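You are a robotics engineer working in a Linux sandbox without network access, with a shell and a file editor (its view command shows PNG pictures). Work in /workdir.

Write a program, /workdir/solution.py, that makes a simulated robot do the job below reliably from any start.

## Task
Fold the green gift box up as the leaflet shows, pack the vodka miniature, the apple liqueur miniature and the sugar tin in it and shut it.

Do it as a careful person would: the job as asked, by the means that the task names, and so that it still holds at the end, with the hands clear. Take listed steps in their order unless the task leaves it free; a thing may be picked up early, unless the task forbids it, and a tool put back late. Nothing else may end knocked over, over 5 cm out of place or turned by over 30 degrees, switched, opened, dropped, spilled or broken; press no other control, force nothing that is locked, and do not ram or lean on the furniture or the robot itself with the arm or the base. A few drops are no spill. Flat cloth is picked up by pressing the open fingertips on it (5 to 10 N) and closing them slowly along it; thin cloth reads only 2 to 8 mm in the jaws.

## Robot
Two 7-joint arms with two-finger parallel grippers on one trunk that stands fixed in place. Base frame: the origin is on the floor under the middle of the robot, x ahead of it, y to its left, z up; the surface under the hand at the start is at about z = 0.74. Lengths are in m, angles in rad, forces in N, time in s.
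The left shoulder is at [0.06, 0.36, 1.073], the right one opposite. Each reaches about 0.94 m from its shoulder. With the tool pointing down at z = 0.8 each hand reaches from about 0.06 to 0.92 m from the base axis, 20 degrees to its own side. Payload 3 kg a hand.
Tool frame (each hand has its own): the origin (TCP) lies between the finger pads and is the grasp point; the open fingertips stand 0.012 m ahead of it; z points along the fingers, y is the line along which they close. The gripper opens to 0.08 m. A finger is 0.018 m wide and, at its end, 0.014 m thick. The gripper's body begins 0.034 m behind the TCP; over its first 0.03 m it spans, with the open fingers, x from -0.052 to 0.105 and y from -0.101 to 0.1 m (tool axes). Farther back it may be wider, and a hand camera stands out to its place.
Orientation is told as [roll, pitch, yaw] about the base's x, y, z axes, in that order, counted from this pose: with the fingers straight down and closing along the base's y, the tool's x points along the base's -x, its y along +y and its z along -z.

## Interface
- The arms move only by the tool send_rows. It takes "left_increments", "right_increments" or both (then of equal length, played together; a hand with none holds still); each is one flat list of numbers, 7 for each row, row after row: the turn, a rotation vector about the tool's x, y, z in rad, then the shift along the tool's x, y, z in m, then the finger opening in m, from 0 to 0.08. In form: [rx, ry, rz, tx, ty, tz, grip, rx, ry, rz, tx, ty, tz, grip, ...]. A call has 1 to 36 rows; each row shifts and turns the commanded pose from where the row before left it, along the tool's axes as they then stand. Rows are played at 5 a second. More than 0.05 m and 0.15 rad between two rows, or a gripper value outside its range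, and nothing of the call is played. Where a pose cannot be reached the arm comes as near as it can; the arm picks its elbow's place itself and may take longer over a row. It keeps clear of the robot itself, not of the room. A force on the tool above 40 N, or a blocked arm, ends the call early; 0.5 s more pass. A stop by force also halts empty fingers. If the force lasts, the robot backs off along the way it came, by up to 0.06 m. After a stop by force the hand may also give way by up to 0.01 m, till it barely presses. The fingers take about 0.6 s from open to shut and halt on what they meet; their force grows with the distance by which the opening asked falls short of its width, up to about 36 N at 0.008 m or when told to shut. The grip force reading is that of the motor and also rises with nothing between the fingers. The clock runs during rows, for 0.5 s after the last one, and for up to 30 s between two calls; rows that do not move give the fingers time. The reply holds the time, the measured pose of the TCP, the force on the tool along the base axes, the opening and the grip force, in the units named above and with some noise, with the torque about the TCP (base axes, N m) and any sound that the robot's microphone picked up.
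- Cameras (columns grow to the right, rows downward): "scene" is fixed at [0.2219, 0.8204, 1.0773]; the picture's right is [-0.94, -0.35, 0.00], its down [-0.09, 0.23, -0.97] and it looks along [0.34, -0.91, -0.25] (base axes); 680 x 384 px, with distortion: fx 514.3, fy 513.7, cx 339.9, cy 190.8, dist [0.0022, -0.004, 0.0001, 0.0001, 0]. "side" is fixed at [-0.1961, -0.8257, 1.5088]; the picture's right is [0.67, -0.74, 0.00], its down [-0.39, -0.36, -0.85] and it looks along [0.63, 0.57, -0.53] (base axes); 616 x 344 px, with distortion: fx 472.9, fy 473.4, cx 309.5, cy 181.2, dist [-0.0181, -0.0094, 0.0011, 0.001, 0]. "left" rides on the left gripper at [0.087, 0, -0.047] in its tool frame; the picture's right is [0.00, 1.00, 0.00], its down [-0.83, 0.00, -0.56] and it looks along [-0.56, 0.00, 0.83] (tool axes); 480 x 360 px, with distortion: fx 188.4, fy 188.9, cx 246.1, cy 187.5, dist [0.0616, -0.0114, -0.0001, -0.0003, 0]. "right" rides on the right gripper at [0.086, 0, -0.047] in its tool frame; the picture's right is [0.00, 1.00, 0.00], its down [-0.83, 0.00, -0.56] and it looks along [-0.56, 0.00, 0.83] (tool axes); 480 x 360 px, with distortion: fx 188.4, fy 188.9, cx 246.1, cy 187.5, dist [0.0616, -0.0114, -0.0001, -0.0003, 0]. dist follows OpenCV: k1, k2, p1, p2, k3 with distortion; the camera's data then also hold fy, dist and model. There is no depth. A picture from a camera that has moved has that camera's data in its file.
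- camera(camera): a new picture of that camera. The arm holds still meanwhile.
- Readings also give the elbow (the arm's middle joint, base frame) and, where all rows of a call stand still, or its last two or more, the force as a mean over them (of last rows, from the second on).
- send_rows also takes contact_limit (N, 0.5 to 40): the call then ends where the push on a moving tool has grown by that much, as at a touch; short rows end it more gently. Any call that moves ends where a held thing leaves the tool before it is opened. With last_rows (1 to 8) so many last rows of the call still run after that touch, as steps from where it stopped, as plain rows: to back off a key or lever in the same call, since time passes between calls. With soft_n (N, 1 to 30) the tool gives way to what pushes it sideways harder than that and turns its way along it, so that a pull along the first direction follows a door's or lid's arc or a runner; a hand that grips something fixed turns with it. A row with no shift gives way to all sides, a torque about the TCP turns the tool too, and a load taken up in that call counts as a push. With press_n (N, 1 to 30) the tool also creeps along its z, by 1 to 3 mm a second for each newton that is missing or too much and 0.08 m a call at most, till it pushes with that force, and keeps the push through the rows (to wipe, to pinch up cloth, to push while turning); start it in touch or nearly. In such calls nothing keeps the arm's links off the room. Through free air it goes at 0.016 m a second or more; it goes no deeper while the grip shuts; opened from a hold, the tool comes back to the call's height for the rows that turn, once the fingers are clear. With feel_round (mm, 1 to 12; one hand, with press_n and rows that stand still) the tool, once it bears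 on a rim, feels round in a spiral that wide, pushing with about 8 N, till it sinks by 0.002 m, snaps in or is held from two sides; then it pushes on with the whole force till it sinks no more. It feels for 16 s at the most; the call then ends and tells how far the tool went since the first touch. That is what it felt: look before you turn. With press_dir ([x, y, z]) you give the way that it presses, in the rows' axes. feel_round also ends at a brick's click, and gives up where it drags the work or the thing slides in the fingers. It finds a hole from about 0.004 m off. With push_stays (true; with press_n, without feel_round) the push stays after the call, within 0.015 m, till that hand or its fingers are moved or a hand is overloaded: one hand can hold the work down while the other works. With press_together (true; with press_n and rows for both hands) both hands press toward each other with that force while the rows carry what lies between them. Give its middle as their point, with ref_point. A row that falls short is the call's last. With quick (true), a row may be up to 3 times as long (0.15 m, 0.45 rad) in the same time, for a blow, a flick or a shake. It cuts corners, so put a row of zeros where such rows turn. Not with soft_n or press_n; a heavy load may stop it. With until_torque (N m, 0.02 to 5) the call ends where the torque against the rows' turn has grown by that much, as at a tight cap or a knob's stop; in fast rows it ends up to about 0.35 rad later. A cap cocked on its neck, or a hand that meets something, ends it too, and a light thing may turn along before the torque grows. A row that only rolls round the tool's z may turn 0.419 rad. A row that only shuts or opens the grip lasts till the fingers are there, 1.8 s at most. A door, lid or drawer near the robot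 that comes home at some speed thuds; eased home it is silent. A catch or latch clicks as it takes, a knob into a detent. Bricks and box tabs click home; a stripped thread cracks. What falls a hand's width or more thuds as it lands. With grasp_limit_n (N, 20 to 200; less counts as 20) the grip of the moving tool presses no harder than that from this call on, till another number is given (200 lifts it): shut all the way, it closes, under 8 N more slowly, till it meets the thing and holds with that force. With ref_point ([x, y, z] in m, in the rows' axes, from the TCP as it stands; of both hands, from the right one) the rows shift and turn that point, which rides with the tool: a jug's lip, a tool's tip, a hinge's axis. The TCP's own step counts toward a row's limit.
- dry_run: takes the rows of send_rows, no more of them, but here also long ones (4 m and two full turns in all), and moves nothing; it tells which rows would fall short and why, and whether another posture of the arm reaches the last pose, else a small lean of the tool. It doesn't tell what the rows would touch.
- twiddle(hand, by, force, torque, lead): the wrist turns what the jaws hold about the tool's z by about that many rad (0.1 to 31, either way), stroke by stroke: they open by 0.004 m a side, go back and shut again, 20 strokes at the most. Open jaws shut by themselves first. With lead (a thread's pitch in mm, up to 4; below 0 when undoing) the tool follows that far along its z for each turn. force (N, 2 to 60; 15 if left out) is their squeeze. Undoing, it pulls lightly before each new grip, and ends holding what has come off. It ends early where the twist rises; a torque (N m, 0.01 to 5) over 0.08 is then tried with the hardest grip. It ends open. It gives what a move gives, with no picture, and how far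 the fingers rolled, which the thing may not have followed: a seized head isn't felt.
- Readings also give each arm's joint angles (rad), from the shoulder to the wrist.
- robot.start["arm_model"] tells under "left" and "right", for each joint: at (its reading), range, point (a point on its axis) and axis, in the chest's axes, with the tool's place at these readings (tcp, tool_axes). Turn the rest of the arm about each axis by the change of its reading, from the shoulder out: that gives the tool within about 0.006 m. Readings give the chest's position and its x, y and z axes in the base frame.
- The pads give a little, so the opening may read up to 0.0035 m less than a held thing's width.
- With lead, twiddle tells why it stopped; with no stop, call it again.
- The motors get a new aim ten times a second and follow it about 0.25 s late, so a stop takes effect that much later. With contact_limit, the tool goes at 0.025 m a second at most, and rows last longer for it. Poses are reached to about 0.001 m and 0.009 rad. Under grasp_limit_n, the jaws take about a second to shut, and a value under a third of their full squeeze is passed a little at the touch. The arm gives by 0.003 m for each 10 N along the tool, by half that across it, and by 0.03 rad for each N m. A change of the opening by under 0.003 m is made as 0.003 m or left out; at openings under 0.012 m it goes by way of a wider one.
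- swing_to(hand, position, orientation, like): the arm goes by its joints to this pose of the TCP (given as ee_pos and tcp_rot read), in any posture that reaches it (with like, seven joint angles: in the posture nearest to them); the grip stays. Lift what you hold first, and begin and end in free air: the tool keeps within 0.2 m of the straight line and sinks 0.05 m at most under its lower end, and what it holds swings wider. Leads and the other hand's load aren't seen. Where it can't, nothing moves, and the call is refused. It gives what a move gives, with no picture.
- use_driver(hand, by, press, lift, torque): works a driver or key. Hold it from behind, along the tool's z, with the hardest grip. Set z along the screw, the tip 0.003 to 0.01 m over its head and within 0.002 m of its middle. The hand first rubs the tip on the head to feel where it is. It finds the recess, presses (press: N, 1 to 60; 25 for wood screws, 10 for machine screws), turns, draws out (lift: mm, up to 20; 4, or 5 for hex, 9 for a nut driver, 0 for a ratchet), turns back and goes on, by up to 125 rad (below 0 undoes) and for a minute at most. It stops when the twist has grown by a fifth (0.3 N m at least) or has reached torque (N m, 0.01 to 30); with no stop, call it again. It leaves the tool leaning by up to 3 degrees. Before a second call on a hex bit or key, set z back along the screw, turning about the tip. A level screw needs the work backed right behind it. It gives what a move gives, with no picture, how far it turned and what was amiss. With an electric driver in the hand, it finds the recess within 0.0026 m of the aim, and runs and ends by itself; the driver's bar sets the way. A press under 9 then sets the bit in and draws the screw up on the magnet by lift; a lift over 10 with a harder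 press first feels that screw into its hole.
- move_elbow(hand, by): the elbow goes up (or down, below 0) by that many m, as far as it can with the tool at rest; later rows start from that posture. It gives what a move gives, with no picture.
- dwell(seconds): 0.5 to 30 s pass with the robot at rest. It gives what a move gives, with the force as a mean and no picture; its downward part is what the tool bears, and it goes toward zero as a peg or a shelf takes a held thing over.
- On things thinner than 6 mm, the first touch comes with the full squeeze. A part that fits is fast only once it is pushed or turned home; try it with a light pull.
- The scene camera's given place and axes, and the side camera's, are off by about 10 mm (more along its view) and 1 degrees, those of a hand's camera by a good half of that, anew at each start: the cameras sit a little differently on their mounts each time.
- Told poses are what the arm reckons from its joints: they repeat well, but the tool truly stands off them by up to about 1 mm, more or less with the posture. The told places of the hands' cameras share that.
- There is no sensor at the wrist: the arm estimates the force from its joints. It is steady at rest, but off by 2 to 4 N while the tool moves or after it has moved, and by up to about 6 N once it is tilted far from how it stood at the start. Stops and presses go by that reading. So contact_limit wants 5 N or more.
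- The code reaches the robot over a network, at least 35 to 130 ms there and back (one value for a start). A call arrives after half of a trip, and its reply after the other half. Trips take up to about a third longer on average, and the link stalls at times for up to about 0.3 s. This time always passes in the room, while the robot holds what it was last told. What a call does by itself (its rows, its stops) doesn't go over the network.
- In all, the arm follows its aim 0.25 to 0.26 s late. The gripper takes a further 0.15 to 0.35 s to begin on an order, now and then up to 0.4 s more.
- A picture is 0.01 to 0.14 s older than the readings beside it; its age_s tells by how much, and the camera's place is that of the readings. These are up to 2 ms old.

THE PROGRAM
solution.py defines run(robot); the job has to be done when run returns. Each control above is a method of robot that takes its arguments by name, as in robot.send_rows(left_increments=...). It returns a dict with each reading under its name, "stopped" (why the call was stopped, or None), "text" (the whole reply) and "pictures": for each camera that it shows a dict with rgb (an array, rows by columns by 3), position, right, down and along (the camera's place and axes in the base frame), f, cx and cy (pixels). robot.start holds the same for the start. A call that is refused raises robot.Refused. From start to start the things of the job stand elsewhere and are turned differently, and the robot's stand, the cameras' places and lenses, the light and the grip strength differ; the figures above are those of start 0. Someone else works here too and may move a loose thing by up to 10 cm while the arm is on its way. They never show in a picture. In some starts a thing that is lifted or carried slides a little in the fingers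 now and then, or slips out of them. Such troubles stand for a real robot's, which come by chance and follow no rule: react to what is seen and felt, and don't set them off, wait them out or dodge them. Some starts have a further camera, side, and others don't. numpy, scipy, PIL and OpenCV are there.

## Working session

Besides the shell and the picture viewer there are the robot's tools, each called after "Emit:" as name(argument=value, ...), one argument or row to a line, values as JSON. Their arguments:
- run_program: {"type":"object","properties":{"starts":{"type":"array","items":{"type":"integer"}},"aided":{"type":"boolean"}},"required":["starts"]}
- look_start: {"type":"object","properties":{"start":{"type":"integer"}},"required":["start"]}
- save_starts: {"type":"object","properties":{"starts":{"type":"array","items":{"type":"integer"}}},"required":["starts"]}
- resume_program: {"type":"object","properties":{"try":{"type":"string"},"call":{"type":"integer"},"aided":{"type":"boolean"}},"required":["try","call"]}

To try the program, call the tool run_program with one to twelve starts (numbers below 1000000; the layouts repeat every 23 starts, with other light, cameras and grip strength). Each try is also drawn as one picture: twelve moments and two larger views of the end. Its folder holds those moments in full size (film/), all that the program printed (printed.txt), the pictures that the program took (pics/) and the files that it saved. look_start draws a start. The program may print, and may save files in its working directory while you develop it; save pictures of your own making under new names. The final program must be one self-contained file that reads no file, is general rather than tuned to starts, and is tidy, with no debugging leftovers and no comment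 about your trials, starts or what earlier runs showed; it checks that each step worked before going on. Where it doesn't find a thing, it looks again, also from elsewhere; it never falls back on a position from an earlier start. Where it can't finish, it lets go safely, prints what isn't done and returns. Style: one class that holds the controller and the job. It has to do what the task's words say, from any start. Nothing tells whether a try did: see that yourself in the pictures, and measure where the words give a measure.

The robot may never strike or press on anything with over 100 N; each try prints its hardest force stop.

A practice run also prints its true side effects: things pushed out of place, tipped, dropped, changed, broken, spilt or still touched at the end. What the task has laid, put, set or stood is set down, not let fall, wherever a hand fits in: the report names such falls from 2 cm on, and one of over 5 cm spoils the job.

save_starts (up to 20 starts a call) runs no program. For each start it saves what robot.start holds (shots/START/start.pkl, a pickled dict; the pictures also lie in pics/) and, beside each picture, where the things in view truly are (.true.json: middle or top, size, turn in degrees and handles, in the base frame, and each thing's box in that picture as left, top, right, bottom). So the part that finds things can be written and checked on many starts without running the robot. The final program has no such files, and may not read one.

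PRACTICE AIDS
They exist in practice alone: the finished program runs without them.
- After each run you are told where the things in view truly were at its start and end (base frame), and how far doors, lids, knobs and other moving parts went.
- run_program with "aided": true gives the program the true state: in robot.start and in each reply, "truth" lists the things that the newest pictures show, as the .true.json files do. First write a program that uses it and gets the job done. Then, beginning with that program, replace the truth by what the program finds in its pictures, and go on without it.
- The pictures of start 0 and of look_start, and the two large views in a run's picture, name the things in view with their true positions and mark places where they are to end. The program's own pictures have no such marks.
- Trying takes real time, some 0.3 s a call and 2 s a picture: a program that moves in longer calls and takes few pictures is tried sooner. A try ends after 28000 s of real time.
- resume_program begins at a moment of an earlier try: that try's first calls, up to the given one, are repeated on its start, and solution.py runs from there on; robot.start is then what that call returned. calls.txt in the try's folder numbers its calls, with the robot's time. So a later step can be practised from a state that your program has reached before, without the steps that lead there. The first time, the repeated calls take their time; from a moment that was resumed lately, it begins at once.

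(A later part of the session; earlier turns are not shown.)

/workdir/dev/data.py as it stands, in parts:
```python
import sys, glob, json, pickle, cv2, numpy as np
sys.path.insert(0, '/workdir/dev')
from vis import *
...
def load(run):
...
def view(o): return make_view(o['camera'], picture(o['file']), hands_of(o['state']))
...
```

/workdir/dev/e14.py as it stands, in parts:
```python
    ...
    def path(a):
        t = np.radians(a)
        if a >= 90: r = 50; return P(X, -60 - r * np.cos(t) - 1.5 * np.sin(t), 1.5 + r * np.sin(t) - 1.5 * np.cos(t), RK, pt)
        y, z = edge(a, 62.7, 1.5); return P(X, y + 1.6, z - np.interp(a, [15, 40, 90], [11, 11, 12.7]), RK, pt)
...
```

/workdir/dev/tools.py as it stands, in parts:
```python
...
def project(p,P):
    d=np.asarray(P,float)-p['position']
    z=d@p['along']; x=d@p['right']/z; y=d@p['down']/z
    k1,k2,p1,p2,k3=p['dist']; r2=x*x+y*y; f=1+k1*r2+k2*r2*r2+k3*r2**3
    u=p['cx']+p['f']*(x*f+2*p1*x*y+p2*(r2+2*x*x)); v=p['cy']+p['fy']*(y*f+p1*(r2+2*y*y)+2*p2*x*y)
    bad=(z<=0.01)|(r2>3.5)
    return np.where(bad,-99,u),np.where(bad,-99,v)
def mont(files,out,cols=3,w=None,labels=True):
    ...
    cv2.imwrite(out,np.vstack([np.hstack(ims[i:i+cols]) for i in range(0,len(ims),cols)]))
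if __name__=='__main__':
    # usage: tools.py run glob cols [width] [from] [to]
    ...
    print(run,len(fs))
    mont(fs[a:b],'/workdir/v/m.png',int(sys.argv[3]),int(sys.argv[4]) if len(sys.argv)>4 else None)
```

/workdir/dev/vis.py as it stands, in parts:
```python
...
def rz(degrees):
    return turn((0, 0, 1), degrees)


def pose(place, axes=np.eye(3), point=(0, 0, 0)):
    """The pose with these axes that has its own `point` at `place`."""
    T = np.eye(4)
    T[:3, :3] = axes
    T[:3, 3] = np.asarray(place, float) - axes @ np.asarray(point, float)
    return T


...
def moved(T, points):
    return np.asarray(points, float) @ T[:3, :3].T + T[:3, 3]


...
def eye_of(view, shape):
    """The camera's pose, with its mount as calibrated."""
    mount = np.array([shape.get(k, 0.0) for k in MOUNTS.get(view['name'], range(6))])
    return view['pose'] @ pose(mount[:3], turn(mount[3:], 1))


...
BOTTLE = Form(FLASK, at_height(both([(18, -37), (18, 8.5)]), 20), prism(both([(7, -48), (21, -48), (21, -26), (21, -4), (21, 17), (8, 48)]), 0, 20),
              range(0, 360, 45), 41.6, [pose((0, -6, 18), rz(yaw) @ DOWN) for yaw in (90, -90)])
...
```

Emit:
run_program(
  starts=[22,5,3,20,11,0,10,21],
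  aided=true,
)

```text
start 22: the program ran to its end; ended at 824 s after 392 calls; force stops 0; side effects: none; picture: runs/069_start22/film.png
truly, at the start (base frame, m): green gift box middle [0.477, 0.067, 0.741], turned -93.0 degrees; vodka miniature middle [0.439, -0.247, 0.75], turned -108.0 degrees; green gift box inside top [0.481, 0.067, 0.743], turned -93.0 degrees; apple liqueur miniature middle [0.673, -0.192, 0.75], turned 126.0 degrees; sugar tin middle [0.775, 0.191, 0.749], turned -144.0 degrees; green gift box left lid wing middle [0.669, 0.171, 0.741], turned to 0.0 degrees (shut 90.0, open 0.0); green gift box left back ear middle [0.576, 0.189, 0.741], turned to 0.0 degrees (shut 90.0, open 0.0); green gift box lid middle [0.661, 0.056, 0.741], turned to -0.0 degrees (shut 90.0, open 0.0); green gift box back wall middle [0.57, 0.061, 0.741], turned to -0.0 degrees (shut 90.0, open 0.0); green gift box right inner wall middle [0.465, -0.137, 0.741], turned to 0.0 degrees (shut 90.0, open 0.0); green gift box left outer wall middle [0.485, 0.202, 0.741], turned to 0.0 degrees (shut 90.0, open 0.0); green gift box left wall top middle [0.487, 0.236, 0.741], turned to 0.0 degrees (shut 90.0, open 0.0); green gift box right back ear middle [0.561, -0.066, 0.741], turned to 0.0 degrees (shut 90.0, open 0.0); green gift box left inner wall middle [0.489, 0.271, 0.741], turned to 0.0 degrees (shut 90.0, open 0.0); green gift box right wall top middle [0.467, -0.103, 0.741], turned to 0.0 degrees (shut 90.0, open 0.0); green gift box tuck flap middle [0.749, 0.051, 0.741], turned to -0.0 degrees (shut 90.0, open 0.0)
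truly, at the end (base frame, m): green gift box middle [0.444, 0.057, 0.741], turned -90.0 degrees; vodka miniature middle [0.443, 0.106, 0.753], turned -90.0 degrees; green gift box inside top [0.448, 0.057, 0.743], turned -90.0 degrees; apple liqueur miniature middle [0.445, 0.009, 0.753], turned 87.0 degrees; sugar tin middle [0.444, 0.056, 0.752], turned -145.0 degrees; green gift box left wall top middle [0.444, 0.157, 0.805], turned to 80.1 degrees (shut 90.0, open 0.0); green gift box left outer wall middle [0.444, 0.161, 0.773], turned to 89.6 degrees (shut 90.0, open 0.0); green gift box left front ear middle [0.41, 0.157, 0.772], turned to 89.5 degrees (shut 90.0, open 0.0); green gift box left lid wing middle [0.445, 0.149, 0.779], turned to 89.3 degrees (shut 90.0, open 0.0); green gift box left inner wall middle [0.444, 0.153, 0.775], turned to 99.1 degrees (shut 90.0, open 0.0); green gift box left back ear middle [0.478, 0.157, 0.771], turned to 89.6 degrees (shut 90.0, open 0.0); green gift box right wall top middle [0.443, -0.043, 0.805], turned to 80.1 degrees (shut 90.0, open 0.0); green gift box lid middle [0.444, 0.057, 0.802], turned to 91.2 degrees (shut 90.0, open 0.0); green gift box tuck flap middle [0.385, 0.058, 0.772], turned to 88.4 degrees (shut 90.0, open 0.0); green gift box front wall middle [0.382, 0.058, 0.773], turned to 89.3 degrees (shut 90.0, open 0.0); green gift box right outer wall middle [0.443, -0.046, 0.773], turned to 89.6 degrees (shut 90.0, open 0.0)
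truly, parts that move: green gift box left lid wing turns from 90 (shut) to 0 (open) degrees: 0 at the start, 0 to 151.1 on the way, 89.3 at the end; green gift box left back ear turns from 90 (shut) to 0 (open) degrees: 0 at the start, 0 to 146.4 on the way, 89.6 at the end; green gift box lid turns from 90 (shut) to 0 (open) degrees: -0 at the start, -4.6 to 91.2 on the way, 91.2 at the end; green gift box back wall turns from 90 (shut) to 0 (open) degrees: -0 at the start, -0.1 to 91.2 on the way, 91 at the end; green gift box right inner wall turns from 90 (shut) to 0 (open) degrees: 0 at the start, -1.2 to 110.6 on the way, 99.2 at the end; green gift box left outer wall turns from 90 (shut) to 0 (open) degrees: 0 at the start, -7.3 to 90.4 on the way, 89.6 at the end; green gift box left wall top turns from 90 (shut) to 0 (open) degrees: 0 at the start, -1.7 to 99 on the way, 80.1 at the end; green gift box right back ear turns from 90 (shut) to 0 (open) degrees: 0 at the start, 0 to 145.7 on the way, 89.5 at the end
ended at step 12, call 392, t=823.8

start 5: the program ran to its end; ended at 913 s after 425 calls; force stops 0; side effects: none; picture: runs/069_start5/film.png
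truly, at the start (base frame, m): green gift box middle [0.471, 0.147, 0.741], turned -79.0 degrees; vodka miniature middle [0.66, -0.153, 0.75], turned 3.0 degrees; green gift box inside top [0.475, 0.148, 0.743], turned -79.0 degrees; apple liqueur miniature middle [0.69, -0.038, 0.75], turned -108.0 degrees; sugar tin middle [0.605, 0.422, 0.749], turned 95.0 degrees; green gift box left wall top middle [0.44, 0.314, 0.741], turned to 0.0 degrees (shut 90.0, open 0.0); green gift box left back ear middle [0.538, 0.289, 0.741], turned to 0.0 degrees (shut 90.0, open 0.0); green gift box left outer wall middle [0.446, 0.28, 0.741], turned to 0.0 degrees (shut 90.0, open 0.0); green gift box left inner wall middle [0.433, 0.348, 0.741], turned to 0.0 degrees (shut 90.0, open 0.0); green gift box left lid wing middle [0.632, 0.295, 0.741], turned to 0.0 degrees (shut 90.0, open 0.0); green gift box left front ear middle [0.357, 0.255, 0.741], turned to -0.0 degrees (shut 90.0, open 0.0); green gift box back wall middle [0.563, 0.165, 0.741], turned to -0.0 degrees (shut 90.0, open 0.0); green gift box right inner wall middle [0.509, -0.053, 0.741], turned to 0.0 degrees (shut 90.0, open 0.0); green gift box right wall top middle [0.503, -0.02, 0.741], turned to 0.0 degrees (shut 90.0, open 0.0); green gift box right back ear middle [0.585, 0.039, 0.741], turned to 0.0 degrees (shut 90.0, open 0.0); green gift box lid middle [0.653, 0.182, 0.741], turned to -0.0 degrees (shut 90.0, open 0.0)
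truly, at the end (base frame, m): green gift box middle [0.499, 0.163, 0.741], turned -88.0 degrees; vodka miniature middle [0.497, 0.213, 0.753], turned -90.0 degrees; green gift box inside top [0.503, 0.163, 0.743], turned -88.0 degrees; apple liqueur miniature middle [0.499, 0.116, 0.753], turned -87.0 degrees; sugar tin middle [0.499, 0.163, 0.752], turned 97.0 degrees; green gift box left wall top middle [0.496, 0.263, 0.805], turned to 81.1 degrees (shut 90.0, open 0.0); green gift box left outer wall middle [0.496, 0.267, 0.773], turned to 89.6 degrees (shut 90.0, open 0.0); green gift box left front ear middle [0.462, 0.262, 0.772], turned to 89.5 degrees (shut 90.0, open 0.0); green gift box left inner wall middle [0.496, 0.26, 0.775], turned to 98.2 degrees (shut 90.0, open 0.0); green gift box left lid wing middle [0.497, 0.255, 0.779], turned to 90.2 degrees (shut 90.0, open 0.0); green gift box left back ear middle [0.53, 0.264, 0.771], turned to 89.6 degrees (shut 90.0, open 0.0); green gift box right wall top middle [0.502, 0.063, 0.805], turned to 80.6 degrees (shut 90.0, open 0.0); green gift box lid middle [0.5, 0.163, 0.802], turned to 91.3 degrees (shut 90.0, open 0.0); green gift box tuck flap middle [0.441, 0.161, 0.772], turned to 88.3 degrees (shut 90.0, open 0.0); green gift box front wall middle [0.437, 0.161, 0.773], turned to 89.3 degrees (shut 90.0, open 0.0); green gift box right outer wall middle [0.503, 0.06, 0.773], turned to 89.6 degrees (shut 90.0, open 0.0)
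truly, parts that move: green gift box left wall top turns from 90 (shut) to 0 (open) degrees: 0 at the start, -1.5 to 99.1 on the way, 81.1 at the end; green gift box left back ear turns from 90 (shut) to 0 (open) degrees: 0 at the start, 0 to 145.9 on the way, 89.6 at the end; green gift box left outer wall turns from 90 (shut) to 0 (open) degrees: 0 at the start, -6.8 to 90.4 on the way, 89.6 at the end; green gift box left inner wall turns from 90 (shut) to 0 (open) degrees: 0 at the start, -1 to 118.5 on the way, 98.2 at the end; green gift box left lid wing turns from 90 (shut) to 0 (open) degrees: 0 at the start, 0 to 152.4 on the way, 90.2 at the end; green gift box left front ear turns from 90 (shut) to 0 (open) degrees: -0 at the start, -28 to 145.5 on the way, 89.5 at the end; green gift box back wall turns from 90 (shut) to 0 (open) degrees: -0 at the start, -0.4 to 91.2 on the way, 90.8 at the end; green gift box right inner wall turns from 90 (shut) to 0 (open) degrees: 0 at the start, -1.1 to 113.4 on the way, 98.6 at the end
Could not close the left side: the left wall did not come up
  (call 202)
ended at step 12, call 425, t=912.8

start 3: the program ran to its end; ended at 1068 s after 525 calls; force stops 0; side effects: none; picture: runs/069_start3/film.png
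truly, at the start (base frame, m): green gift box middle [0.383, -0.113, 0.741], turned -93.0 degrees; vodka miniature middle [0.303, -0.418, 0.75], turned 75.0 degrees; green gift box inside top [0.387, -0.114, 0.743], turned -93.0 degrees; apple liqueur miniature middle [0.514, -0.389, 0.75], turned 63.0 degrees; sugar tin middle [0.583, 0.087, 0.749], turned -23.0 degrees; green gift box right inner wall middle [0.373, -0.317, 0.741], turned to 0.0 degrees (shut 90.0, open 0.0); green gift box right wall top middle [0.375, -0.283, 0.741], turned to 0.0 degrees (shut 90.0, open 0.0); green gift box right outer wall middle [0.376, -0.248, 0.741], turned to 0.0 degrees (shut 90.0, open 0.0); green gift box left lid wing middle [0.573, -0.007, 0.741], turned to 0.0 degrees (shut 90.0, open 0.0); green gift box right back ear middle [0.468, -0.245, 0.741], turned to 0.0 degrees (shut 90.0, open 0.0); green gift box left back ear middle [0.48, 0.01, 0.741], turned to 0.0 degrees (shut 90.0, open 0.0); green gift box right front ear middle [0.285, -0.236, 0.741], turned to -0.0 degrees (shut 90.0, open 0.0); green gift box lid middle [0.567, -0.122, 0.741], turned to -0.0 degrees (shut 90.0, open 0.0); green gift box back wall middle [0.476, -0.118, 0.741], turned to -0.0 degrees (shut 90.0, open 0.0); green gift box left outer wall middle [0.389, 0.021, 0.741], turned to 0.0 degrees (shut 90.0, open 0.0); green gift box left wall top middle [0.391, 0.056, 0.741], turned to 0.0 degrees (shut 90.0, open 0.0)
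truly, at the end (base frame, m): green gift box middle [0.469, 0.062, 0.741], turned -86.0 degrees; vodka miniature middle [0.467, 0.111, 0.753], turned 95.0 degrees; green gift box inside top [0.473, 0.062, 0.743], turned -86.0 degrees; apple liqueur miniature middle [0.474, 0.013, 0.753], turned 94.0 degrees; sugar tin middle [0.469, 0.061, 0.752], turned -21.0 degrees; green gift box left wall top middle [0.463, 0.162, 0.805], turned to 79.8 degrees (shut 90.0, open 0.0); green gift box left outer wall middle [0.463, 0.165, 0.773], turned to 89.6 degrees (shut 90.0, open 0.0); green gift box left inner wall middle [0.463, 0.158, 0.775], turned to 99.5 degrees (shut 90.0, open 0.0); green gift box left lid wing middle [0.464, 0.154, 0.779], turned to 89.8 degrees (shut 90.0, open 0.0); green gift box left front ear middle [0.428, 0.16, 0.772], turned to 89.5 degrees (shut 90.0, open 0.0); green gift box left back ear middle [0.496, 0.164, 0.771], turned to 89.6 degrees (shut 90.0, open 0.0); green gift box right wall top middle [0.475, -0.038, 0.805], turned to 80.0 degrees (shut 90.0, open 0.0); green gift box lid middle [0.47, 0.062, 0.802], turned to 91.1 degrees (shut 90.0, open 0.0); green gift box tuck flap middle [0.41, 0.058, 0.772], turned to 88.5 degrees (shut 90.0, open 0.0); green gift box front wall middle [0.407, 0.058, 0.773], turned to 89.3 degrees (shut 90.0, open 0.0); green gift box back wall middle [0.53, 0.066, 0.773], turned to 90.9 degrees (shut 90.0, open 0.0)
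truly, parts that move: green gift box right inner wall turns from 90 (shut) to 0 (open) degrees: 0 at the start, -1.1 to 111.7 on the way, 99.3 at the end; green gift box right wall top turns from 90 (shut) to 0 (open) degrees: 0 at the start, -1.7 to 99.1 on the way, 80 at the end; green gift box right outer wall turns from 90 (shut) to 0 (open) degrees: 0 at the start, -7.3 to 90.4 on the way, 89.6 at the end; green gift box left lid wing turns from 90 (shut) to 0 (open) degrees: 0 at the start, 0 to 152 on the way, 89.8 at the end; green gift box right back ear turns from 90 (shut) to 0 (open) degrees: 0 at the start, 0 to 145.5 on the way, 89.6 at the end; green gift box left back ear turns from 90 (shut) to 0 (open) degrees: 0 at the start, 0 to 147.2 on the way, 89.6 at the end; green gift box right front ear turns from 90 (shut) to 0 (open) degrees: -0 at the start, -23.7 to 147 on the way, 89.6 at the end; green gift box lid turns from 90 (shut) to 0 (open) degrees: -0 at the start, -5.1 to 91.1 on the way, 91.1 at the end
Could not fold the right ears in: stopped in row 8 (left hand): the held thing left the tool; the commanded pose is now the measured one
  (call 110)
Could not fold the right ears in: the right front ear does not stay folded
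  (call 161)
Could not pack the vodka miniature: stopped in row 8 (right hand): the held thing left the tool; the commanded pose is now the measured one
  (call 346)
ended at step 12, call 525, t=1067.5

start 20: the program ran to its end; ended at 993 s after 476 calls; force stops 0; side effects: none; picture: runs/069_start20/film.png
truly, at the start (base frame, m): green gift box middle [0.554, -0.059, 0.741], turned 70.0 degrees; vodka miniature middle [0.599, -0.337, 0.75], turned -93.0 degrees; green gift box inside top [0.55, -0.057, 0.743], turned 70.0 degrees; apple liqueur miniature middle [0.338, -0.18, 0.75], turned -97.0 degrees; sugar tin middle [0.75, 0.105, 0.749], turned 44.0 degrees; green gift box right inner wall middle [0.623, 0.133, 0.741], turned to 0.0 degrees (shut 90.0, open 0.0); green gift box right wall top middle [0.611, 0.101, 0.741], turned to 0.0 degrees (shut 90.0, open 0.0); green gift box right outer wall middle [0.599, 0.068, 0.741], turned to 0.0 degrees (shut 90.0, open 0.0); green gift box right front ear middle [0.683, 0.03, 0.741], turned to -0.0 degrees (shut 90.0, open 0.0); green gift box right back ear middle [0.511, 0.092, 0.741], turned to 0.0 degrees (shut 90.0, open 0.0); green gift box left front ear middle [0.596, -0.21, 0.741], turned to -0.0 degrees (shut 90.0, open 0.0); green gift box left inner wall middle [0.484, -0.251, 0.741], turned to 0.0 degrees (shut 90.0, open 0.0); green gift box left wall top middle [0.496, -0.218, 0.741], turned to 0.0 degrees (shut 90.0, open 0.0); green gift box left outer wall middle [0.508, -0.186, 0.741], turned to 0.0 degrees (shut 90.0, open 0.0); green gift box right lid wing middle [0.418, 0.113, 0.741], turned to 0.0 degrees (shut 90.0, open 0.0); gift box leaflet middle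 [0.86, -0.198, 0.873], turned -101.0 degrees
truly, at the end (base frame, m): green gift box middle [0.469, 0.046, 0.741], turned -88.0 degrees; vodka miniature middle [0.469, 0.096, 0.753], turned -87.0 degrees; green gift box inside top [0.473, 0.046, 0.743], turned -88.0 degrees; apple liqueur miniature middle [0.473, -0.002, 0.753], turned -88.0 degrees; sugar tin middle [0.468, 0.045, 0.752], turned 46.0 degrees; green gift box left wall top middle [0.465, 0.146, 0.805], turned to 80.5 degrees (shut 90.0, open 0.0); green gift box left outer wall middle [0.465, 0.15, 0.773], turned to 89.6 degrees (shut 90.0, open 0.0); green gift box left front ear middle [0.431, 0.145, 0.772], turned to 89.5 degrees (shut 90.0, open 0.0); green gift box left lid wing middle [0.466, 0.139, 0.779], turned to 89.1 degrees (shut 90.0, open 0.0); green gift box left inner wall middle [0.465, 0.143, 0.775], turned to 98.7 degrees (shut 90.0, open 0.0); green gift box left back ear middle [0.499, 0.148, 0.771], turned to 89.6 degrees (shut 90.0, open 0.0); green gift box right wall top middle [0.473, -0.054, 0.805], turned to 81.5 degrees (shut 90.0, open 0.0); green gift box lid middle [0.47, 0.046, 0.802], turned to 91.5 degrees (shut 90.0, open 0.0); green gift box tuck flap middle [0.41, 0.044, 0.772], turned to 88.1 degrees (shut 90.0, open 0.0); green gift box front wall middle [0.407, 0.044, 0.773], turned to 89.3 degrees (shut 90.0, open 0.0); green gift box right outer wall middle [0.473, -0.057, 0.773], turned to 89.6 degrees (shut 90.0, open 0.0)
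truly, parts that move: green gift box right inner wall turns from 90 (shut) to 0 (open) degrees: 0 at the start, -1.1 to 116.6 on the way, 97.8 at the end; green gift box right wall top turns from 90 (shut) to 0 (open) degrees: 0 at the start, -1.7 to 99.2 on the way, 81.5 at the end; green gift box right outer wall turns from 90 (shut) to 0 (open) degrees: 0 at the start, -7.6 to 90.4 on the way, 89.6 at the end; green gift box right front ear turns from 90 (shut) to 0 (open) degrees: -0 at the start, -30.1 to 146.7 on the way, 89.6 at the end; green gift box right back ear turns from 90 (shut) to 0 (open) degrees: 0 at the start, 0 to 146.7 on the way, 89.6 at the end; green gift box left front ear turns from 90 (shut) to 0 (open) degrees: -0 at the start, -30.1 to 147.6 on the way, 89.5 at the end; green gift box left inner wall turns from 90 (shut) to 0 (open) degrees: 0 at the start, -1.1 to 116.4 on the way, 98.7 at the end; green gift box left wall top turns from 90 (shut) to 0 (open) degrees: 0 at the start, -1.7 to 99.2 on the way, 80.5 at the end
ended at step 12, call 476, t=993.2

start 11: the program ran to its end; ended at 170 s after 108 calls; force stops 0; side effects: none; picture: runs/069_start11/film.png
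truly, at the start (base frame, m): green gift box middle [0.403, 0.173, 0.741], turned -111.0 degrees; vodka miniature middle [0.317, -0.129, 0.75], turned -10.0 degrees; green gift box inside top [0.406, 0.172, 0.743], turned -111.0 degrees; apple liqueur miniature middle [0.438, -0.104, 0.75], turned -62.0 degrees; sugar tin middle [0.524, 0.457, 0.749], turned 175.0 degrees; green gift box right lid wing middle [0.534, -0.001, 0.741], turned to 0.0 degrees (shut 90.0, open 0.0); green gift box right back ear middle [0.442, 0.021, 0.741], turned to 0.0 degrees (shut 90.0, open 0.0); green gift box right inner wall middle [0.329, -0.017, 0.741], turned to 0.0 degrees (shut 90.0, open 0.0); green gift box right wall top middle [0.341, 0.015, 0.741], turned to 0.0 degrees (shut 90.0, open 0.0); green gift box right outer wall middle [0.354, 0.047, 0.741], turned to 0.0 degrees (shut 90.0, open 0.0); green gift box lid middle [0.575, 0.107, 0.741], turned to -0.0 degrees (shut 90.0, open 0.0); green gift box back wall middle [0.489, 0.14, 0.741], turned to -0.0 degrees (shut 90.0, open 0.0); green gift box left inner wall middle [0.476, 0.364, 0.741], turned to 0.0 degrees (shut 90.0, open 0.0); green gift box left wall top middle [0.464, 0.332, 0.741], turned to 0.0 degrees (shut 90.0, open 0.0); green gift box tuck flap middle [0.656, 0.075, 0.741], turned to -0.0 degrees (shut 90.0, open 0.0); green gift box left outer wall middle [0.451, 0.299, 0.741], turned to 0.0 degrees (shut 90.0, open 0.0)
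truly, at the end (base frame, m): green gift box middle [0.393, 0.203, 0.742], turned -95.0 degrees; vodka miniature middle [0.317, -0.129, 0.75], turned -10.0 degrees; green gift box inside top [0.397, 0.203, 0.743], turned -95.0 degrees; apple liqueur miniature middle [0.438, -0.104, 0.75], turned -62.0 degrees; sugar tin middle [0.524, 0.457, 0.749], turned 175.0 degrees; green gift box left back ear middle [0.496, 0.321, 0.742], turned to 0.0 degrees (shut 90.0, open 0.0); green gift box front wall middle [0.3, 0.212, 0.742], turned to 0.0 degrees (shut 90.0, open 0.0); green gift box left outer wall middle [0.405, 0.337, 0.742], turned to 0.0 degrees (shut 90.0, open 0.0); green gift box left wall top middle [0.408, 0.372, 0.742], turned to -0.0 degrees (shut 90.0, open 0.0); green gift box left lid wing middle [0.588, 0.301, 0.742], turned to 0.0 degrees (shut 90.0, open 0.0); green gift box left front ear middle [0.313, 0.338, 0.742], turned to 0.0 degrees (shut 90.0, open 0.0); green gift box left inner wall middle [0.412, 0.406, 0.742], turned to -0.0 degrees (shut 90.0, open 0.0); green gift box back wall middle [0.486, 0.194, 0.742], turned to -0.0 degrees (shut 90.0, open 0.0); green gift box lid middle [0.577, 0.186, 0.742], turned to 0.0 degrees (shut 90.0, open 0.0); green gift box right front ear middle [0.29, 0.085, 0.742], turned to 0.0 degrees (shut 90.0, open 0.0); green gift box tuck flap middle [0.664, 0.178, 0.742], turned to -0.0 degrees (shut 90.0, open 0.0)
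truly, parts that move: green gift box right lid wing turns from 90 (shut) to 0 (open) degrees: 0 at the start, 0 to 0 on the way, 0 at the end; green gift box right back ear turns from 90 (shut) to 0 (open) degrees: 0 at the start, 0 to 0 on the way, 0 at the end; green gift box right inner wall turns from 90 (shut) to 0 (open) degrees: 0 at the start, 0 to 0 on the way, -0 at the end; green gift box right wall top turns from 90 (shut) to 0 (open) degrees: 0 at the start, 0 to 0 on the way, -0 at the end; green gift box right outer wall turns from 90 (shut) to 0 (open) degrees: 0 at the start, 0 to 0 on the way, 0 at the end; green gift box lid turns from 90 (shut) to 0 (open) degrees: -0 at the start, -0 to -0 on the way, 0 at the end; green gift box back wall turns from 90 (shut) to 0 (open) degrees: -0 at the start, -0 to -0 on the way, -0 at the end; green gift box left inner wall turns from 90 (shut) to 0 (open) degrees: 0 at the start, 0 to 0 on the way, -0 at the end
Could not raise the front wall: a pose was out of reach
  (call 42)
Could not raise the front wall: a pose was out of reach
  (call 63)
Could not raise the front wall: a pose was out of reach
  (call 84)
Could not raise the front wall: a pose was out of reach
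  (call 105)
GAVE UP raise the front wall
ended at step 2, call 108, t=169.5

start 0: the program ran to its end; ended at 918 s after 451 calls; force stops 0; side effects: none; picture: runs/069_start0/film.png
truly, at the start (base frame, m): green gift box middle [0.609, 0.087, 0.741], turned 177.0 degrees; vodka miniature middle [0.418, -0.301, 0.75], turned 7.0 degrees; green gift box inside top [0.609, 0.083, 0.743], turned 177.0 degrees; apple liqueur miniature middle [0.411, -0.168, 0.75], turned 66.0 degrees; sugar tin middle [0.715, 0.314, 0.749], turned -162.0 degrees; green gift box tuck flap middle [0.597, -0.185, 0.741], turned to -0.0 degrees (shut 90.0, open 0.0); green gift box front wall middle [0.613, 0.179, 0.741], turned to 0.0 degrees (shut 90.0, open 0.0); green gift box right lid wing middle [0.485, -0.093, 0.741], turned to 0.0 degrees (shut 90.0, open 0.0); green gift box right front ear middle [0.486, 0.184, 0.741], turned to -0.0 degrees (shut 90.0, open 0.0); green gift box lid middle [0.6, -0.098, 0.741], turned to -0.0 degrees (shut 90.0, open 0.0); green gift box left front ear middle [0.74, 0.173, 0.741], turned to -0.0 degrees (shut 90.0, open 0.0); green gift box right outer wall middle [0.474, 0.093, 0.741], turned to 0.0 degrees (shut 90.0, open 0.0); green gift box right back ear middle [0.477, 0.001, 0.741], turned to 0.0 degrees (shut 90.0, open 0.0); green gift box left lid wing middle [0.716, -0.104, 0.741], turned to 0.0 degrees (shut 90.0, open 0.0); green gift box back wall middle [0.605, -0.006, 0.741], turned to -0.0 degrees (shut 90.0, open 0.0); green gift box right wall top middle [0.439, 0.094, 0.741], turned to 0.0 degrees (shut 90.0, open 0.0)
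truly, at the end (base frame, m): green gift box middle [0.531, 0.106, 0.741], turned -91.0 degrees; vodka miniature middle [0.533, 0.155, 0.753], turned -93.0 degrees; green gift box inside top [0.535, 0.106, 0.743], turned -91.0 degrees; apple liqueur miniature middle [0.531, 0.057, 0.753], turned 89.0 degrees; sugar tin middle [0.531, 0.104, 0.752], turned -164.0 degrees; green gift box left wall top middle [0.532, 0.206, 0.805], turned to 81.4 degrees (shut 90.0, open 0.0); green gift box left outer wall middle [0.532, 0.209, 0.773], turned to 89.6 degrees (shut 90.0, open 0.0); green gift box left front ear middle [0.498, 0.206, 0.772], turned to 89.5 degrees (shut 90.0, open 0.0); green gift box left lid wing middle [0.533, 0.198, 0.779], turned to 89.3 degrees (shut 90.0, open 0.0); green gift box left inner wall middle [0.532, 0.202, 0.775], turned to 97.9 degrees (shut 90.0, open 0.0); green gift box left back ear middle [0.566, 0.205, 0.771], turned to 89.6 degrees (shut 90.0, open 0.0); green gift box right wall top middle [0.529, 0.006, 0.805], turned to 81.2 degrees (shut 90.0, open 0.0); green gift box lid middle [0.531, 0.106, 0.802], turned to 91.3 degrees (shut 90.0, open 0.0); green gift box tuck flap middle [0.472, 0.107, 0.772], turned to 88.3 degrees (shut 90.0, open 0.0); green gift box front wall middle [0.469, 0.107, 0.773], turned to 89.3 degrees (shut 90.0, open 0.0); green gift box right outer wall middle [0.529, 0.002, 0.773], turned to 89.6 degrees (shut 90.0, open 0.0)
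truly, parts that move: green gift box tuck flap turns from 90 (shut) to 0 (open) degrees: -0 at the start, -0.8 to 111.1 on the way, 88.3 at the end; green gift box front wall turns from 90 (shut) to 0 (open) degrees: 0 at the start, 0 to 148.2 on the way, 89.3 at the end; green gift box right lid wing turns from 90 (shut) to 0 (open) degrees: 0 at the start, 0 to 152.3 on the way, 90 at the end; green gift box right front ear turns from 90 (shut) to 0 (open) degrees: -0 at the start, -27.8 to 146.2 on the way, 89.6 at the end; green gift box lid turns from 90 (shut) to 0 (open) degrees: -0 at the start, -5.3 to 91.3 on the way, 91.3 at the end; green gift box left front ear turns from 90 (shut) to 0 (open) degrees: -0 at the start, -27.8 to 145.3 on the way, 89.5 at the end; green gift box right outer wall turns from 90 (shut) to 0 (open) degrees: 0 at the start, -7.9 to 90.4 on the way, 89.6 at the end; green gift box right back ear turns from 90 (shut) to 0 (open) degrees: 0 at the start, 0 to 147.2 on the way, 89.6 at the end
ended at step 12, call 451, t=917.5

start 10: the program ran to its end; ended at 602 s after 304 calls; force stops 0; side effects: none; picture: runs/069_start10/film.png
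truly, at the start (base frame, m): green gift box middle [0.568, 0.02, 0.741], turned -27.0 degrees; vodka miniature middle [0.467, -0.19, 0.75], turned 92.0 degrees; green gift box inside top [0.57, 0.023, 0.743], turned -27.0 degrees; apple liqueur miniature middle [0.612, -0.195, 0.75], turned -113.0 degrees; sugar tin middle [0.572, 0.376, 0.749], turned -139.0 degrees; green gift box left lid wing middle [0.55, 0.237, 0.741], turned to 0.0 degrees (shut 90.0, open 0.0); green gift box left back ear middle [0.497, 0.159, 0.741], turned to 0.0 degrees (shut 90.0, open 0.0); green gift box lid middle [0.652, 0.183, 0.741], turned to -0.0 degrees (shut 90.0, open 0.0); green gift box right front ear middle [0.639, -0.12, 0.741], turned to -0.0 degrees (shut 90.0, open 0.0); green gift box tuck flap middle [0.693, 0.261, 0.741], turned to -0.0 degrees (shut 90.0, open 0.0); green gift box front wall middle [0.525, -0.063, 0.741], turned to 0.0 degrees (shut 90.0, open 0.0); green gift box back wall middle [0.61, 0.102, 0.741], turned to -0.0 degrees (shut 90.0, open 0.0); green gift box left outer wall middle [0.448, 0.081, 0.741], turned to 0.0 degrees (shut 90.0, open 0.0); green gift box left wall top middle [0.417, 0.098, 0.741], turned to 0.0 degrees (shut 90.0, open 0.0); green gift box left inner wall middle [0.386, 0.113, 0.741], turned to 0.0 degrees (shut 90.0, open 0.0); green gift box right outer wall middle [0.688, -0.042, 0.741], turned to 0.0 degrees (shut 90.0, open 0.0)
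truly, at the end (base frame, m): green gift box middle [0.469, 0.108, 0.741], turned -89.0 degrees; vodka miniature middle [0.478, -0.119, 0.75], turned 92.0 degrees; green gift box inside top [0.473, 0.108, 0.743], turned -89.0 degrees; apple liqueur miniature middle [0.612, -0.195, 0.75], turned -113.0 degrees; sugar tin middle [0.572, 0.376, 0.749], turned -139.0 degrees; green gift box right lid wing middle [0.533, -0.007, 0.865], turned to 0.2 degrees (shut 90.0, open 0.0); green gift box right wall top middle [0.47, 0.007, 0.805], turned to 80.6 degrees (shut 90.0, open 0.0); green gift box tuck flap middle [0.533, 0.108, 0.952], turned to 0.0 degrees (shut 90.0, open 0.0); green gift box right outer wall middle [0.47, 0.004, 0.773], turned to 89.6 degrees (shut 90.0, open 0.0); green gift box right back ear middle [0.504, 0.008, 0.772], turned to 89.5 degrees (shut 90.0, open 0.0); green gift box right inner wall middle [0.47, 0.011, 0.775], turned to 98.6 degrees (shut 90.0, open 0.0); green gift box right front ear middle [0.436, 0.007, 0.772], turned to 89.6 degrees (shut 90.0, open 0.0); green gift box lid middle [0.532, 0.108, 0.864], turned to 0.0 degrees (shut 90.0, open 0.0); green gift box back wall middle [0.53, 0.108, 0.773], turned to 89.3 degrees (shut 90.0, open 0.0); green gift box front wall middle [0.407, 0.107, 0.773], turned to 90.1 degrees (shut 90.0, open 0.0); green gift box left lid wing middle [0.53, 0.224, 0.865], turned to 0.1 degrees (shut 90.0, open 0.0)
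truly, parts that move: green gift box left lid wing turns from 90 (shut) to 0 (open) degrees: 0 at the start, 0 to 0.1 on the way, 0.1 at the end; green gift box left back ear turns from 90 (shut) to 0 (open) degrees: 0 at the start, 0 to 146.2 on the way, 89.5 at the end; green gift box lid turns from 90 (shut) to 0 (open) degrees: -0 at the start, -0 to 0.1 on the way, 0 at the end; green gift box right front ear turns from 90 (shut) to 0 (open) degrees: -0 at the start, -27.8 to 145.9 on the way, 89.6 at the end; green gift box tuck flap turns from 90 (shut) to 0 (open) degrees: -0 at the start, -0 to -0 on the way, 0 at the end; green gift box front wall turns from 90 (shut) to 0 (open) degrees: 0 at the start, 0 to 148.3 on the way, 90.1 at the end; green gift box back wall turns from 90 (shut) to 0 (open) degrees: -0 at the start, -0.2 to 89.3 on the way, 89.3 at the end; green gift box left outer wall turns from 90 (shut) to 0 (open) degrees: 0 at the start, -7 to 90.4 on the way, 89.6 at the end
Could not pack the vodka miniature: the vodka miniature is no longer where it was
  (call 270)
Could not pack the vodka miniature: the vodka miniature is no longer where it was
  (call 281)
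Could not pack the vodka miniature: the vodka miniature is no longer where it was
  (call 292)
Could not pack the vodka miniature: the vodka miniature is no longer where it was
  (call 303)
GAVE UP pack the vodka miniature
ended at step 7, call 304, t=601.5

start 21: the program ran to its end; ended at 684 s after 342 calls; force stops 0; side effects: none; picture: runs/069_start21/film.png
truly, at the start (base frame, m): green gift box middle [0.533, -0.091, 0.741], turned -124.0 degrees; vodka miniature middle [0.319, -0.316, 0.75], turned -153.0 degrees; green gift box inside top [0.536, -0.093, 0.743], turned -124.0 degrees; apple liqueur miniature middle [0.455, -0.368, 0.75], turned 140.0 degrees; sugar tin middle [0.716, 0.215, 0.749], turned 1.0 degrees; green gift box left front ear middle [0.529, 0.066, 0.741], turned to -0.0 degrees (shut 90.0, open 0.0); green gift box left inner wall middle [0.648, 0.078, 0.741], turned to 0.0 degrees (shut 90.0, open 0.0); green gift box left wall top middle [0.629, 0.049, 0.741], turned to 0.0 degrees (shut 90.0, open 0.0); green gift box left outer wall middle [0.609, 0.02, 0.741], turned to 0.0 degrees (shut 90.0, open 0.0); green gift box right back ear middle [0.537, -0.248, 0.741], turned to 0.0 degrees (shut 90.0, open 0.0); green gift box right lid wing middle [0.621, -0.291, 0.741], turned to 0.0 degrees (shut 90.0, open 0.0); green gift box right inner wall middle [0.418, -0.259, 0.741], turned to 0.0 degrees (shut 90.0, open 0.0); green gift box right wall top middle [0.437, -0.231, 0.741], turned to 0.0 degrees (shut 90.0, open 0.0); green gift box right outer wall middle [0.457, -0.202, 0.741], turned to 0.0 degrees (shut 90.0, open 0.0); green gift box left back ear middle [0.681, -0.038, 0.741], turned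 to 0.0 degrees (shut 90.0, open 0.0); green gift box front wall middle [0.457, -0.039, 0.741], turned to 0.0 degrees (shut 90.0, open 0.0)
truly, at the end (base frame, m): green gift box middle [0.478, 0.012, 0.741], turned -88.0 degrees; vodka miniature middle [0.479, 0.062, 0.753], turned 95.0 degrees; green gift box inside top [0.482, 0.012, 0.743], turned -88.0 degrees; apple liqueur miniature middle [0.455, -0.368, 0.75], turned 140.0 degrees; sugar tin middle [0.716, 0.215, 0.749], turned 1.0 degrees; green gift box right lid wing middle [0.545, -0.101, 0.865], turned to 0.0 degrees (shut 90.0, open 0.0); green gift box right wall top middle [0.482, -0.088, 0.805], turned to 79.9 degrees (shut 90.0, open 0.0); green gift box right outer wall middle [0.482, -0.091, 0.773], turned to 89.6 degrees (shut 90.0, open 0.0); green gift box right front ear middle [0.448, -0.089, 0.772], turned to 89.6 degrees (shut 90.0, open 0.0); green gift box right inner wall middle [0.482, -0.084, 0.775], turned to 99.4 degrees (shut 90.0, open 0.0); green gift box right back ear middle [0.516, -0.087, 0.772], turned to 89.5 degrees (shut 90.0, open 0.0); green gift box left lid wing middle [0.537, 0.13, 0.865], turned to 0.2 degrees (shut 90.0, open 0.0); green gift box lid middle [0.541, 0.014, 0.864], turned to 0.1 degrees (shut 90.0, open 0.0); green gift box tuck flap middle [0.542, 0.014, 0.952], turned to 0.0 degrees (shut 90.0, open 0.0); green gift box front wall middle [0.417, 0.01, 0.773], turned to 90.1 degrees (shut 90.0, open 0.0); green gift box back wall middle [0.54, 0.014, 0.773], turned to 89.2 degrees (shut 90.0, open 0.0)
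truly, parts that move: green gift box left front ear turns from 90 (shut) to 0 (open) degrees: -0 at the start, -30.3 to 145.1 on the way, 89.6 at the end; green gift box left inner wall turns from 90 (shut) to 0 (open) degrees: 0 at the start, -1 to 111.8 on the way, 99.4 at the end; green gift box left wall top turns from 90 (shut) to 0 (open) degrees: 0 at the start, -1.6 to 99 on the way, 79.8 at the end; green gift box left outer wall turns from 90 (shut) to 0 (open) degrees: 0 at the start, -7.1 to 90.4 on the way, 89.6 at the end; green gift box right back ear turns from 90 (shut) to 0 (open) degrees: 0 at the start, 0 to 146.1 on the way, 89.5 at the end; green gift box right lid wing turns from 90 (shut) to 0 (open) degrees: 0 at the start, 0 to 0 on the way, 0 at the end; green gift box right inner wall turns from 90 (shut) to 0 (open) degrees: 0 at the start, -1.1 to 111.2 on the way, 99.4 at the end; green gift box right wall top turns from 90 (shut) to 0 (open) degrees: 0 at the start, -1.6 to 99.4 on the way, 79.9 at the end
Could not pack the vodka miniature: the vodka miniature is no longer where it was
  (call 261)
Could not pack the apple liqueur miniature: the apple liqueur miniature is no longer where it was
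  (call 301)
Could not pack the apple liqueur miniature: the apple liqueur miniature is no longer where it was
  (call 313)
Could not pack the apple liqueur miniature: the apple liqueur miniature is no longer where it was
  (call 327)
Could not pack the apple liqueur miniature: the apple liqueur miniature is no longer where it was
  (call 341)
GAVE UP pack the apple liqueur miniature
ended at step 8, call 342, t=684.0
```

```bash
cd /workdir; cp dev/main.py dev/main_v4.py; cp dev/vis.py dev/vis_v4.py
for s in 10 21; do echo == $s; grep -E "SPOT" runs/069_start$s/log.txt | cut -c1-170; done; echo; grep -h -E "TUCK|LOOK shut_lid/watch" runs/069_start*/log.txt | cut -c1-150; echo; sed -n '/== 2/,$p' runs/069_start11/log.txt | grep -v come_in | head -12 | cut -c1-520
```

```text
== 10
#19 SPOT vodka (array([ 469.2, -191.5]), 92) (array([ 467., -190.,  750.]), 92.0, 0)
#19 SPOT apple (array([ 614.8, -194.4]), -106) (array([ 612., -195.,  750.]), -113.0, 0)
#19 SPOT sugar (array([574.5, 380.2]), 0) (array([572., 376., 749.]), -139.0, 0)
#264 SPOT vodka (array([ 500.8, -121. ]), -84) (array([ 478., -119.,  750.]), 92.0, 0)
#270 SPOT vodka (array([ 479.6, -119. ]), 93) (array([ 478., -119.,  750.]), 92.0, 0)
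#275 SPOT vodka (array([ 498.9, -119.7]), -88) (array([ 478., -119.,  750.]), 92.0, 0)
#281 SPOT vodka (array([ 479. , -118.8]), 93) (array([ 478., -119.,  750.]), 92.0, 0)
#286 SPOT vodka (array([ 500.2, -118.7]), -89) (array([ 478., -119.,  750.]), 92.0, 0)
#292 SPOT vodka (array([ 479. , -118.8]), 93) (array([ 478., -119.,  750.]), 92.0, 0)
#297 SPOT vodka (array([ 498.7, -119.5]), -87) (array([ 478., -119.,  750.]), 92.0, 0)
#303 SPOT vodka (array([ 479.2, -118.8]), 90) (array([ 478., -119.,  750.]), 92.0, 0)
== 21
#19 SPOT vodka (array([ 319.4, -316.7]), -151) (array([ 319., -316.,  750.]), -153.0, 0)
#19 SPOT apple (array([ 456.9, -372.1]), 139) (array([ 455., -368.,  750.]), 140.0, 0)
#19 SPOT sugar (array([722.6, 217.1]), 0) (array([716., 215., 749.]), 1.0, 0)
#238 SPOT vodka (array([ 320.4, -315.2]), -151) (array([ 319., -316.,  750.]), -153.0, 0)
#244 SPOT vodka (array([ 318.1, -317. ]), -152) (array([ 319., -316.,  750.]), -153.0, 0)
#246 SPOT vodka (array([ 318.2, -315.5]), -153) (array([ 319., -316.,  750.]), -153.0, 0)
#256 SPOT vodka (array([ 414.2, -267.2]), -92) (array([ 391., -268.,  750.]), 90.0, 0)
#261 SPOT vodka (array([ 393.7, -268. ]), 88) (array([ 391., -268.,  750.]), 90.0, 0)
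#267 SPOT vodka (array([ 390.5, -272.5]), 90) (array([ 391., -268.,  750.]), 90.0, 0)
#273 SPOT vodka (array([ 389.7, -268.1]), 89) (array([ 391., -268.,  750.]), 90.0, 0)
#275 SPOT vodka (array([ 391.4, -267.9]), 87) (array([ 391., -268.,  750.]), 90.0, 0)
#288 SPOT vodka (array([480. ,  61.9]), 95) (array([479.,  62., 753.]), 95.0, 0)
#293 SPOT apple (array([ 455.4, -372.2]), 135) (array([ 455., -368.,  750.]), 140.0, 0)
#299 SPOT apple False (array([ 455., -368.,  750.]), 140.0, 0)
#301 SPOT apple (array([ 470.3, -350.5]), -39) (array([ 455., -368.,  750.]), 140.0, 0)
#307 SPOT apple (array([ 456.3, -372.2]), 141) (array([ 455., -368.,  750.]), 140.0, 0)
#313 SPOT apple (array([ 472.1, -352.3]), -48) (array([ 455., -368.,  750.]), 140.0, 0)
#319 SPOT apple (array([ 455.1, -373.2]), 136) (array([ 455., -368.,  750.]), 140.0, 0)
#325 SPOT apple False (array([ 455., -368.,  750.]), 140.0, 0)
#327 SPOT apple (array([ 469.1, -351.5]), -40) (array([ 455., -368.,  750.]), 140.0, 0)
#333 SPOT apple (array([ 458.3, -372.3]), 138) (array([ 455., -368.,  750.]), 140.0, 0)
#339 SPOT apple (array([ 455.7, -368.1]), 135) (array([ 455., -368.,  750.]), 140.0, 0)
#341 SPOT apple (array([ 469.5, -350.6]), -37) (array([ 455., -368.,  750.]), 140.0, 0)

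#413 LOOK shut_lid/watch/look 0.74 0.8s d=[-0.8  1.8  0.4] tuck=0.6-0.2 lid=-1.1-1.7 lw=89.4-6.4 rw=90.0-7.4
#437 TUCK [1.2 1.1] {'lid': 65.7, 'tuck': 111.1, 'front': 90.1}
#439 TUCK [ 2.1 -2.9] {'lid': 73.6, 'tuck': 99.1, 'front': 88.8}
#451 LOOK shut_lid/watch/look 0.65 0.9s d=[ 0.9  2.1 -0.2] tuck=88.3+0.7 lid=91.3-3.5 lw=89.3-5.4
#438 LOOK shut_lid/watch/look 0.82 0.8s d=[-0.8 -0.3  0.1] tuck=-0.0-0.6 lid=-1.1-1.9 lw=88.6-6.3
#462 TUCK [0.6 0.7] {'lid': 65.6, 'tuck': 111.0, 'front': 90.1}
#464 TUCK [ 2.3 -3.5] {'lid': 74.6, 'tuck': 99.2, 'front': 88.9}
#476 LOOK shut_lid/watch/look 0.74 1.0s d=[ 0.4  1.8 -0.2] tuck=88.1+0.8 lid=91.5-1.7 lw=89.1-4.3
#354 LOOK shut_lid/watch/look 0.90 0.9s d=[-0.8  1.   0.4] tuck=0.2-1.3 lid=-1.4-1.6 lw=89.3-5.4
#378 TUCK [0.6 0.8] {'lid': 66.2, 'tuck': 108.8, 'front': 90.1}
#380 TUCK [ 2.5 -3.3] {'lid': 72.9, 'tuck': 100.0, 'front': 88.7}
#392 LOOK shut_lid/watch/look 0.82 0.8s d=[-0.7 -0.2  0.1] tuck=88.4+0.6 lid=91.2-0.9 lw=89.3-4.4
#487 LOOK shut_lid/watch/look 0.90 0.9s d=[-0.6 -0.7 -0.3] tuck=0.4-0.3 lid=-0.7-1.3 lw=89.9-5.0
#511 TUCK [-1.3 -0.4] {'lid': 64.3, 'tuck': 111.9, 'front': 90.1}
#513 TUCK [ 0.4 -3.5] {'lid': 73.2, 'tuck': 99.6, 'front': 88.8}
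#525 LOOK shut_lid/watch/look 0.94 1.0s d=[-0.  -1.9  0.2] tuck=88.5+0.4 lid=91.1-0.5 lw=89.8-3.7
#387 LOOK shut_lid/watch/look 0.76 0.8s d=[-0.6  1.  -0.2] tuck=0.5-0.5 lid=-0.7-1.7 lw=90.2-5.5 rw=90.0-5.4
#411 TUCK [-0.5 -0.2] {'lid': 64.3, 'tuck': 113.0, 'front': 90.1}
#413 TUCK [ 2.  -6.5] {'lid': 69.9, 'tuck': 101.4, 'front': 88.7}
#425 LOOK shut_lid/watch/look 0.73 1.1s d=[ 0.5 -2.8 -0.3] tuck=88.3+13.8 lid=91.3-2.7 lw=90.2-5.6

== 2 raise the front wall
#32 LOOK raise_front/watch/look 0.78 0.5s d=[-0.6 -2.4 -0.1]
#33 raise_front/pry_front/hover l [-130   86   83] w=80.0 F=[ 0 -1 -1] r [   0 -168   67] w=43.5 F=[ 0 -1 -2] 
#35 LOOK pry_front/hover/look 0.79 0.1s d=[-1.1 -1.8 -0.1]
#36 raise_front/pry_front l [-130   87   21] w=80.0 F=[1 0 2] r [ -51 -168   57] w=43.5 F=[ 1  0 -1]  right hand out of reach, approached as far as the arm can: row 4 (row 4: the arm would meet the robot's body; short by 0.019 m and 0.0 rad)[[-1.32, 1.16, 1.19, 2.43, -1.54, 1.03, -0.65], [0.48, 1.07, 0.98, 1.72, -1.06, 0.98, 0.41]]
#37 raise_front/pry_front l [-130   86   21] w=80.0 F=[1 0 0] r [ -51 -168   57] w=43.5 F=[ 0  0 -1]  right hand out of reach, approached as far as the arm can: row 1 (row 1: the arm would meet the robot's body; short by 0.027 m and 0.0 rad)[[-1.32, 1.16, 1.19, 2.43, -1.55, 1.03, -0.64], [0.48, 1.07, 0.98, 1.72, -1.06, 0.98, 0.41]]
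#38 raise_front/pry_front l [-130   87   22] w=80.0 F=[1 0 0] r [ -52 -168   57] w=43.5 F=[ 1  0 -1]  right hand out of reach, approached as far as the arm can: row 1 (row 1: the arm would meet the robot's body; short by 0.034 m and 0.0 rad)[[-1.31, 1.16, 1.19, 2.43, -1.54, 1.04, -0.65], [0.48, 1.07, 0.98, 1.72, -1.06, 0.98, 0.41]]
#39 raise_front/pry_front l [-130   86   21] w=80.0 F=[0 0 0] r [ -52 -168   57] w=43.5 F=[ 0  0 -1]  right hand out of reach, approached as far as the arm can: row 1 (row 1: the arm would meet the robot's body; short by 0.037 m and 0.0 rad)[[-1.32, 1.16, 1.19, 2.43, -1.54, 1.03, -0.65], [0.48, 1.07, 0.98, 1.72, -1.06, 0.98, 0.41]]
#40 raise_front/pry_front l [-131   87   22] w=80.0 F=[-1  1  0] r [ -52 -168   57] w=43.5 F=[ 0  0 -1]  right hand out of reach, approached as far as the arm can: row 1 (row 1: the arm would meet the robot's body; short by 0.039 m and 0.0 rad)[[-1.32, 1.16, 1.19, 2.43, -1.53, 1.03, -0.66], [0.48, 1.07, 0.98, 1.72, -1.06, 0.98, 0.41]]
#41 raise_front/pry_front l [-129   87   21] w=80.0 F=[1 0 1] r [ -52 -168   57] w=43.5 F=[ 0  1 -1]  right hand out of reach, approached as far as the arm can: row 1 (row 1: the arm would meet the robot's body; short by 0.042 m and 0.0 rad)[[-1.31, 1.15, 1.19, 2.43, -1.55, 1.03, -0.64], [0.48, 1.07, 0.98, 1.72, -1.06, 0.98, 0.41]]
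#42 raise_front/pry_front l [-130   86   21] w=80.0 F=[ 1 -1 -1] r [ -51 -168   57] w=43.5 F=[ 0  1 -1]  right hand out of reach, approached as far as the arm can: row 1 (row 1: the arm would meet the robot's body; short by 0.044 m and 0.0 rad)[[-1.32, 1.16, 1.19, 2.43, -1.53, 1.03, -0.66], [0.48, 1.07, 0.98, 1.72, -1.06, 0.98, 0.41]]
#43 back_off/back_off l [-130   86   21] w=80.0 F=[ 1 -1 -1] r [ -52 -167  150] w=43.5 F=[ 0  0 -2] 
```

```bash
cd /workdir; cat > dev/crops.py <<'E'
import sys; sys.path.insert(0,'/workdir/dev')
from data import *
from tools import mont
def gift_pose(o,name):
    t=o['truth'].get(name)
    if not t or t['at']<o['n']-2 or t['tilt']>2: return None
    c=np.array(t['centre'])*1e3
    return pose((c[0],c[1],c[2]-10),rz(t['yaw']))
if __name__=='__main__':
    ims=[]
    for run,name,ns in [('069_start10','vodka miniature',(263,264,270)),('069_start21','vodka miniature',(238,244,246,256,261,288)),('069_start21','apple liqueur miniature',(293,299,301,313,339))]+[(r,nm,None) for r in ('069_start0','069_start3') for nm in ('vodka miniature','apple liqueur miniature')]:
        O=load(run)
        if ns is None: ns=[o['n'] for o in O if nm in o['tag'] and o['camera']=='right' and ('pick' in o['by'] or 'seek' in o['by'])][:3]
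        for o in O:
            if o['n'] in ns:
                T=gift_pose(o,name)
                if T is None: continue
                v=view(o); e=eye_of(v,o['shape']); P=project(v,e,moved(T,BOTTLE.solid)); c=(P.min(0)+P.max(0))/2; r=np.ptp(P,axis=0).max()*0.7; z=150/r
                M=np.array([[z,0,150-z*c[0]],[0,z,150-z*c[1]]]); im=cv2.warpAffine(np.uint8(v['rgb'][...,::-1]),M,(300,300),flags=cv2.INTER_CUBIC)
                for pts in (cv2.convexHull(np.float32(project(v,e,moved(T,BOTTLE.body))))[:,0],project(v,e,moved(T,BOTTLE.label))): cv2.polylines(im,[np.int32((pts-c)*z+150)],True,(0,0,255),1)
                cv2.putText(im,f"{run[9:]}:{o['n']}",(4,16),0,0.5,(0,0,0)); ims.append(im)
    mont(ims[:24],'/workdir/v/m.png',6,260)
E
python3 dev/crops.py
```

```text
Traceback (most recent call last):
  File "/workdir/dev/crops.py", line 13, in <module>
    if ns is None: ns=[o['n'] for o in O if nm in o['tag'] and o['camera']=='right' and ('pick' in o['by'] or 'seek' in o['by'])][:3]
                                            ^^
NameError: name 'nm' is not defined. Did you mean: 'np'?
```

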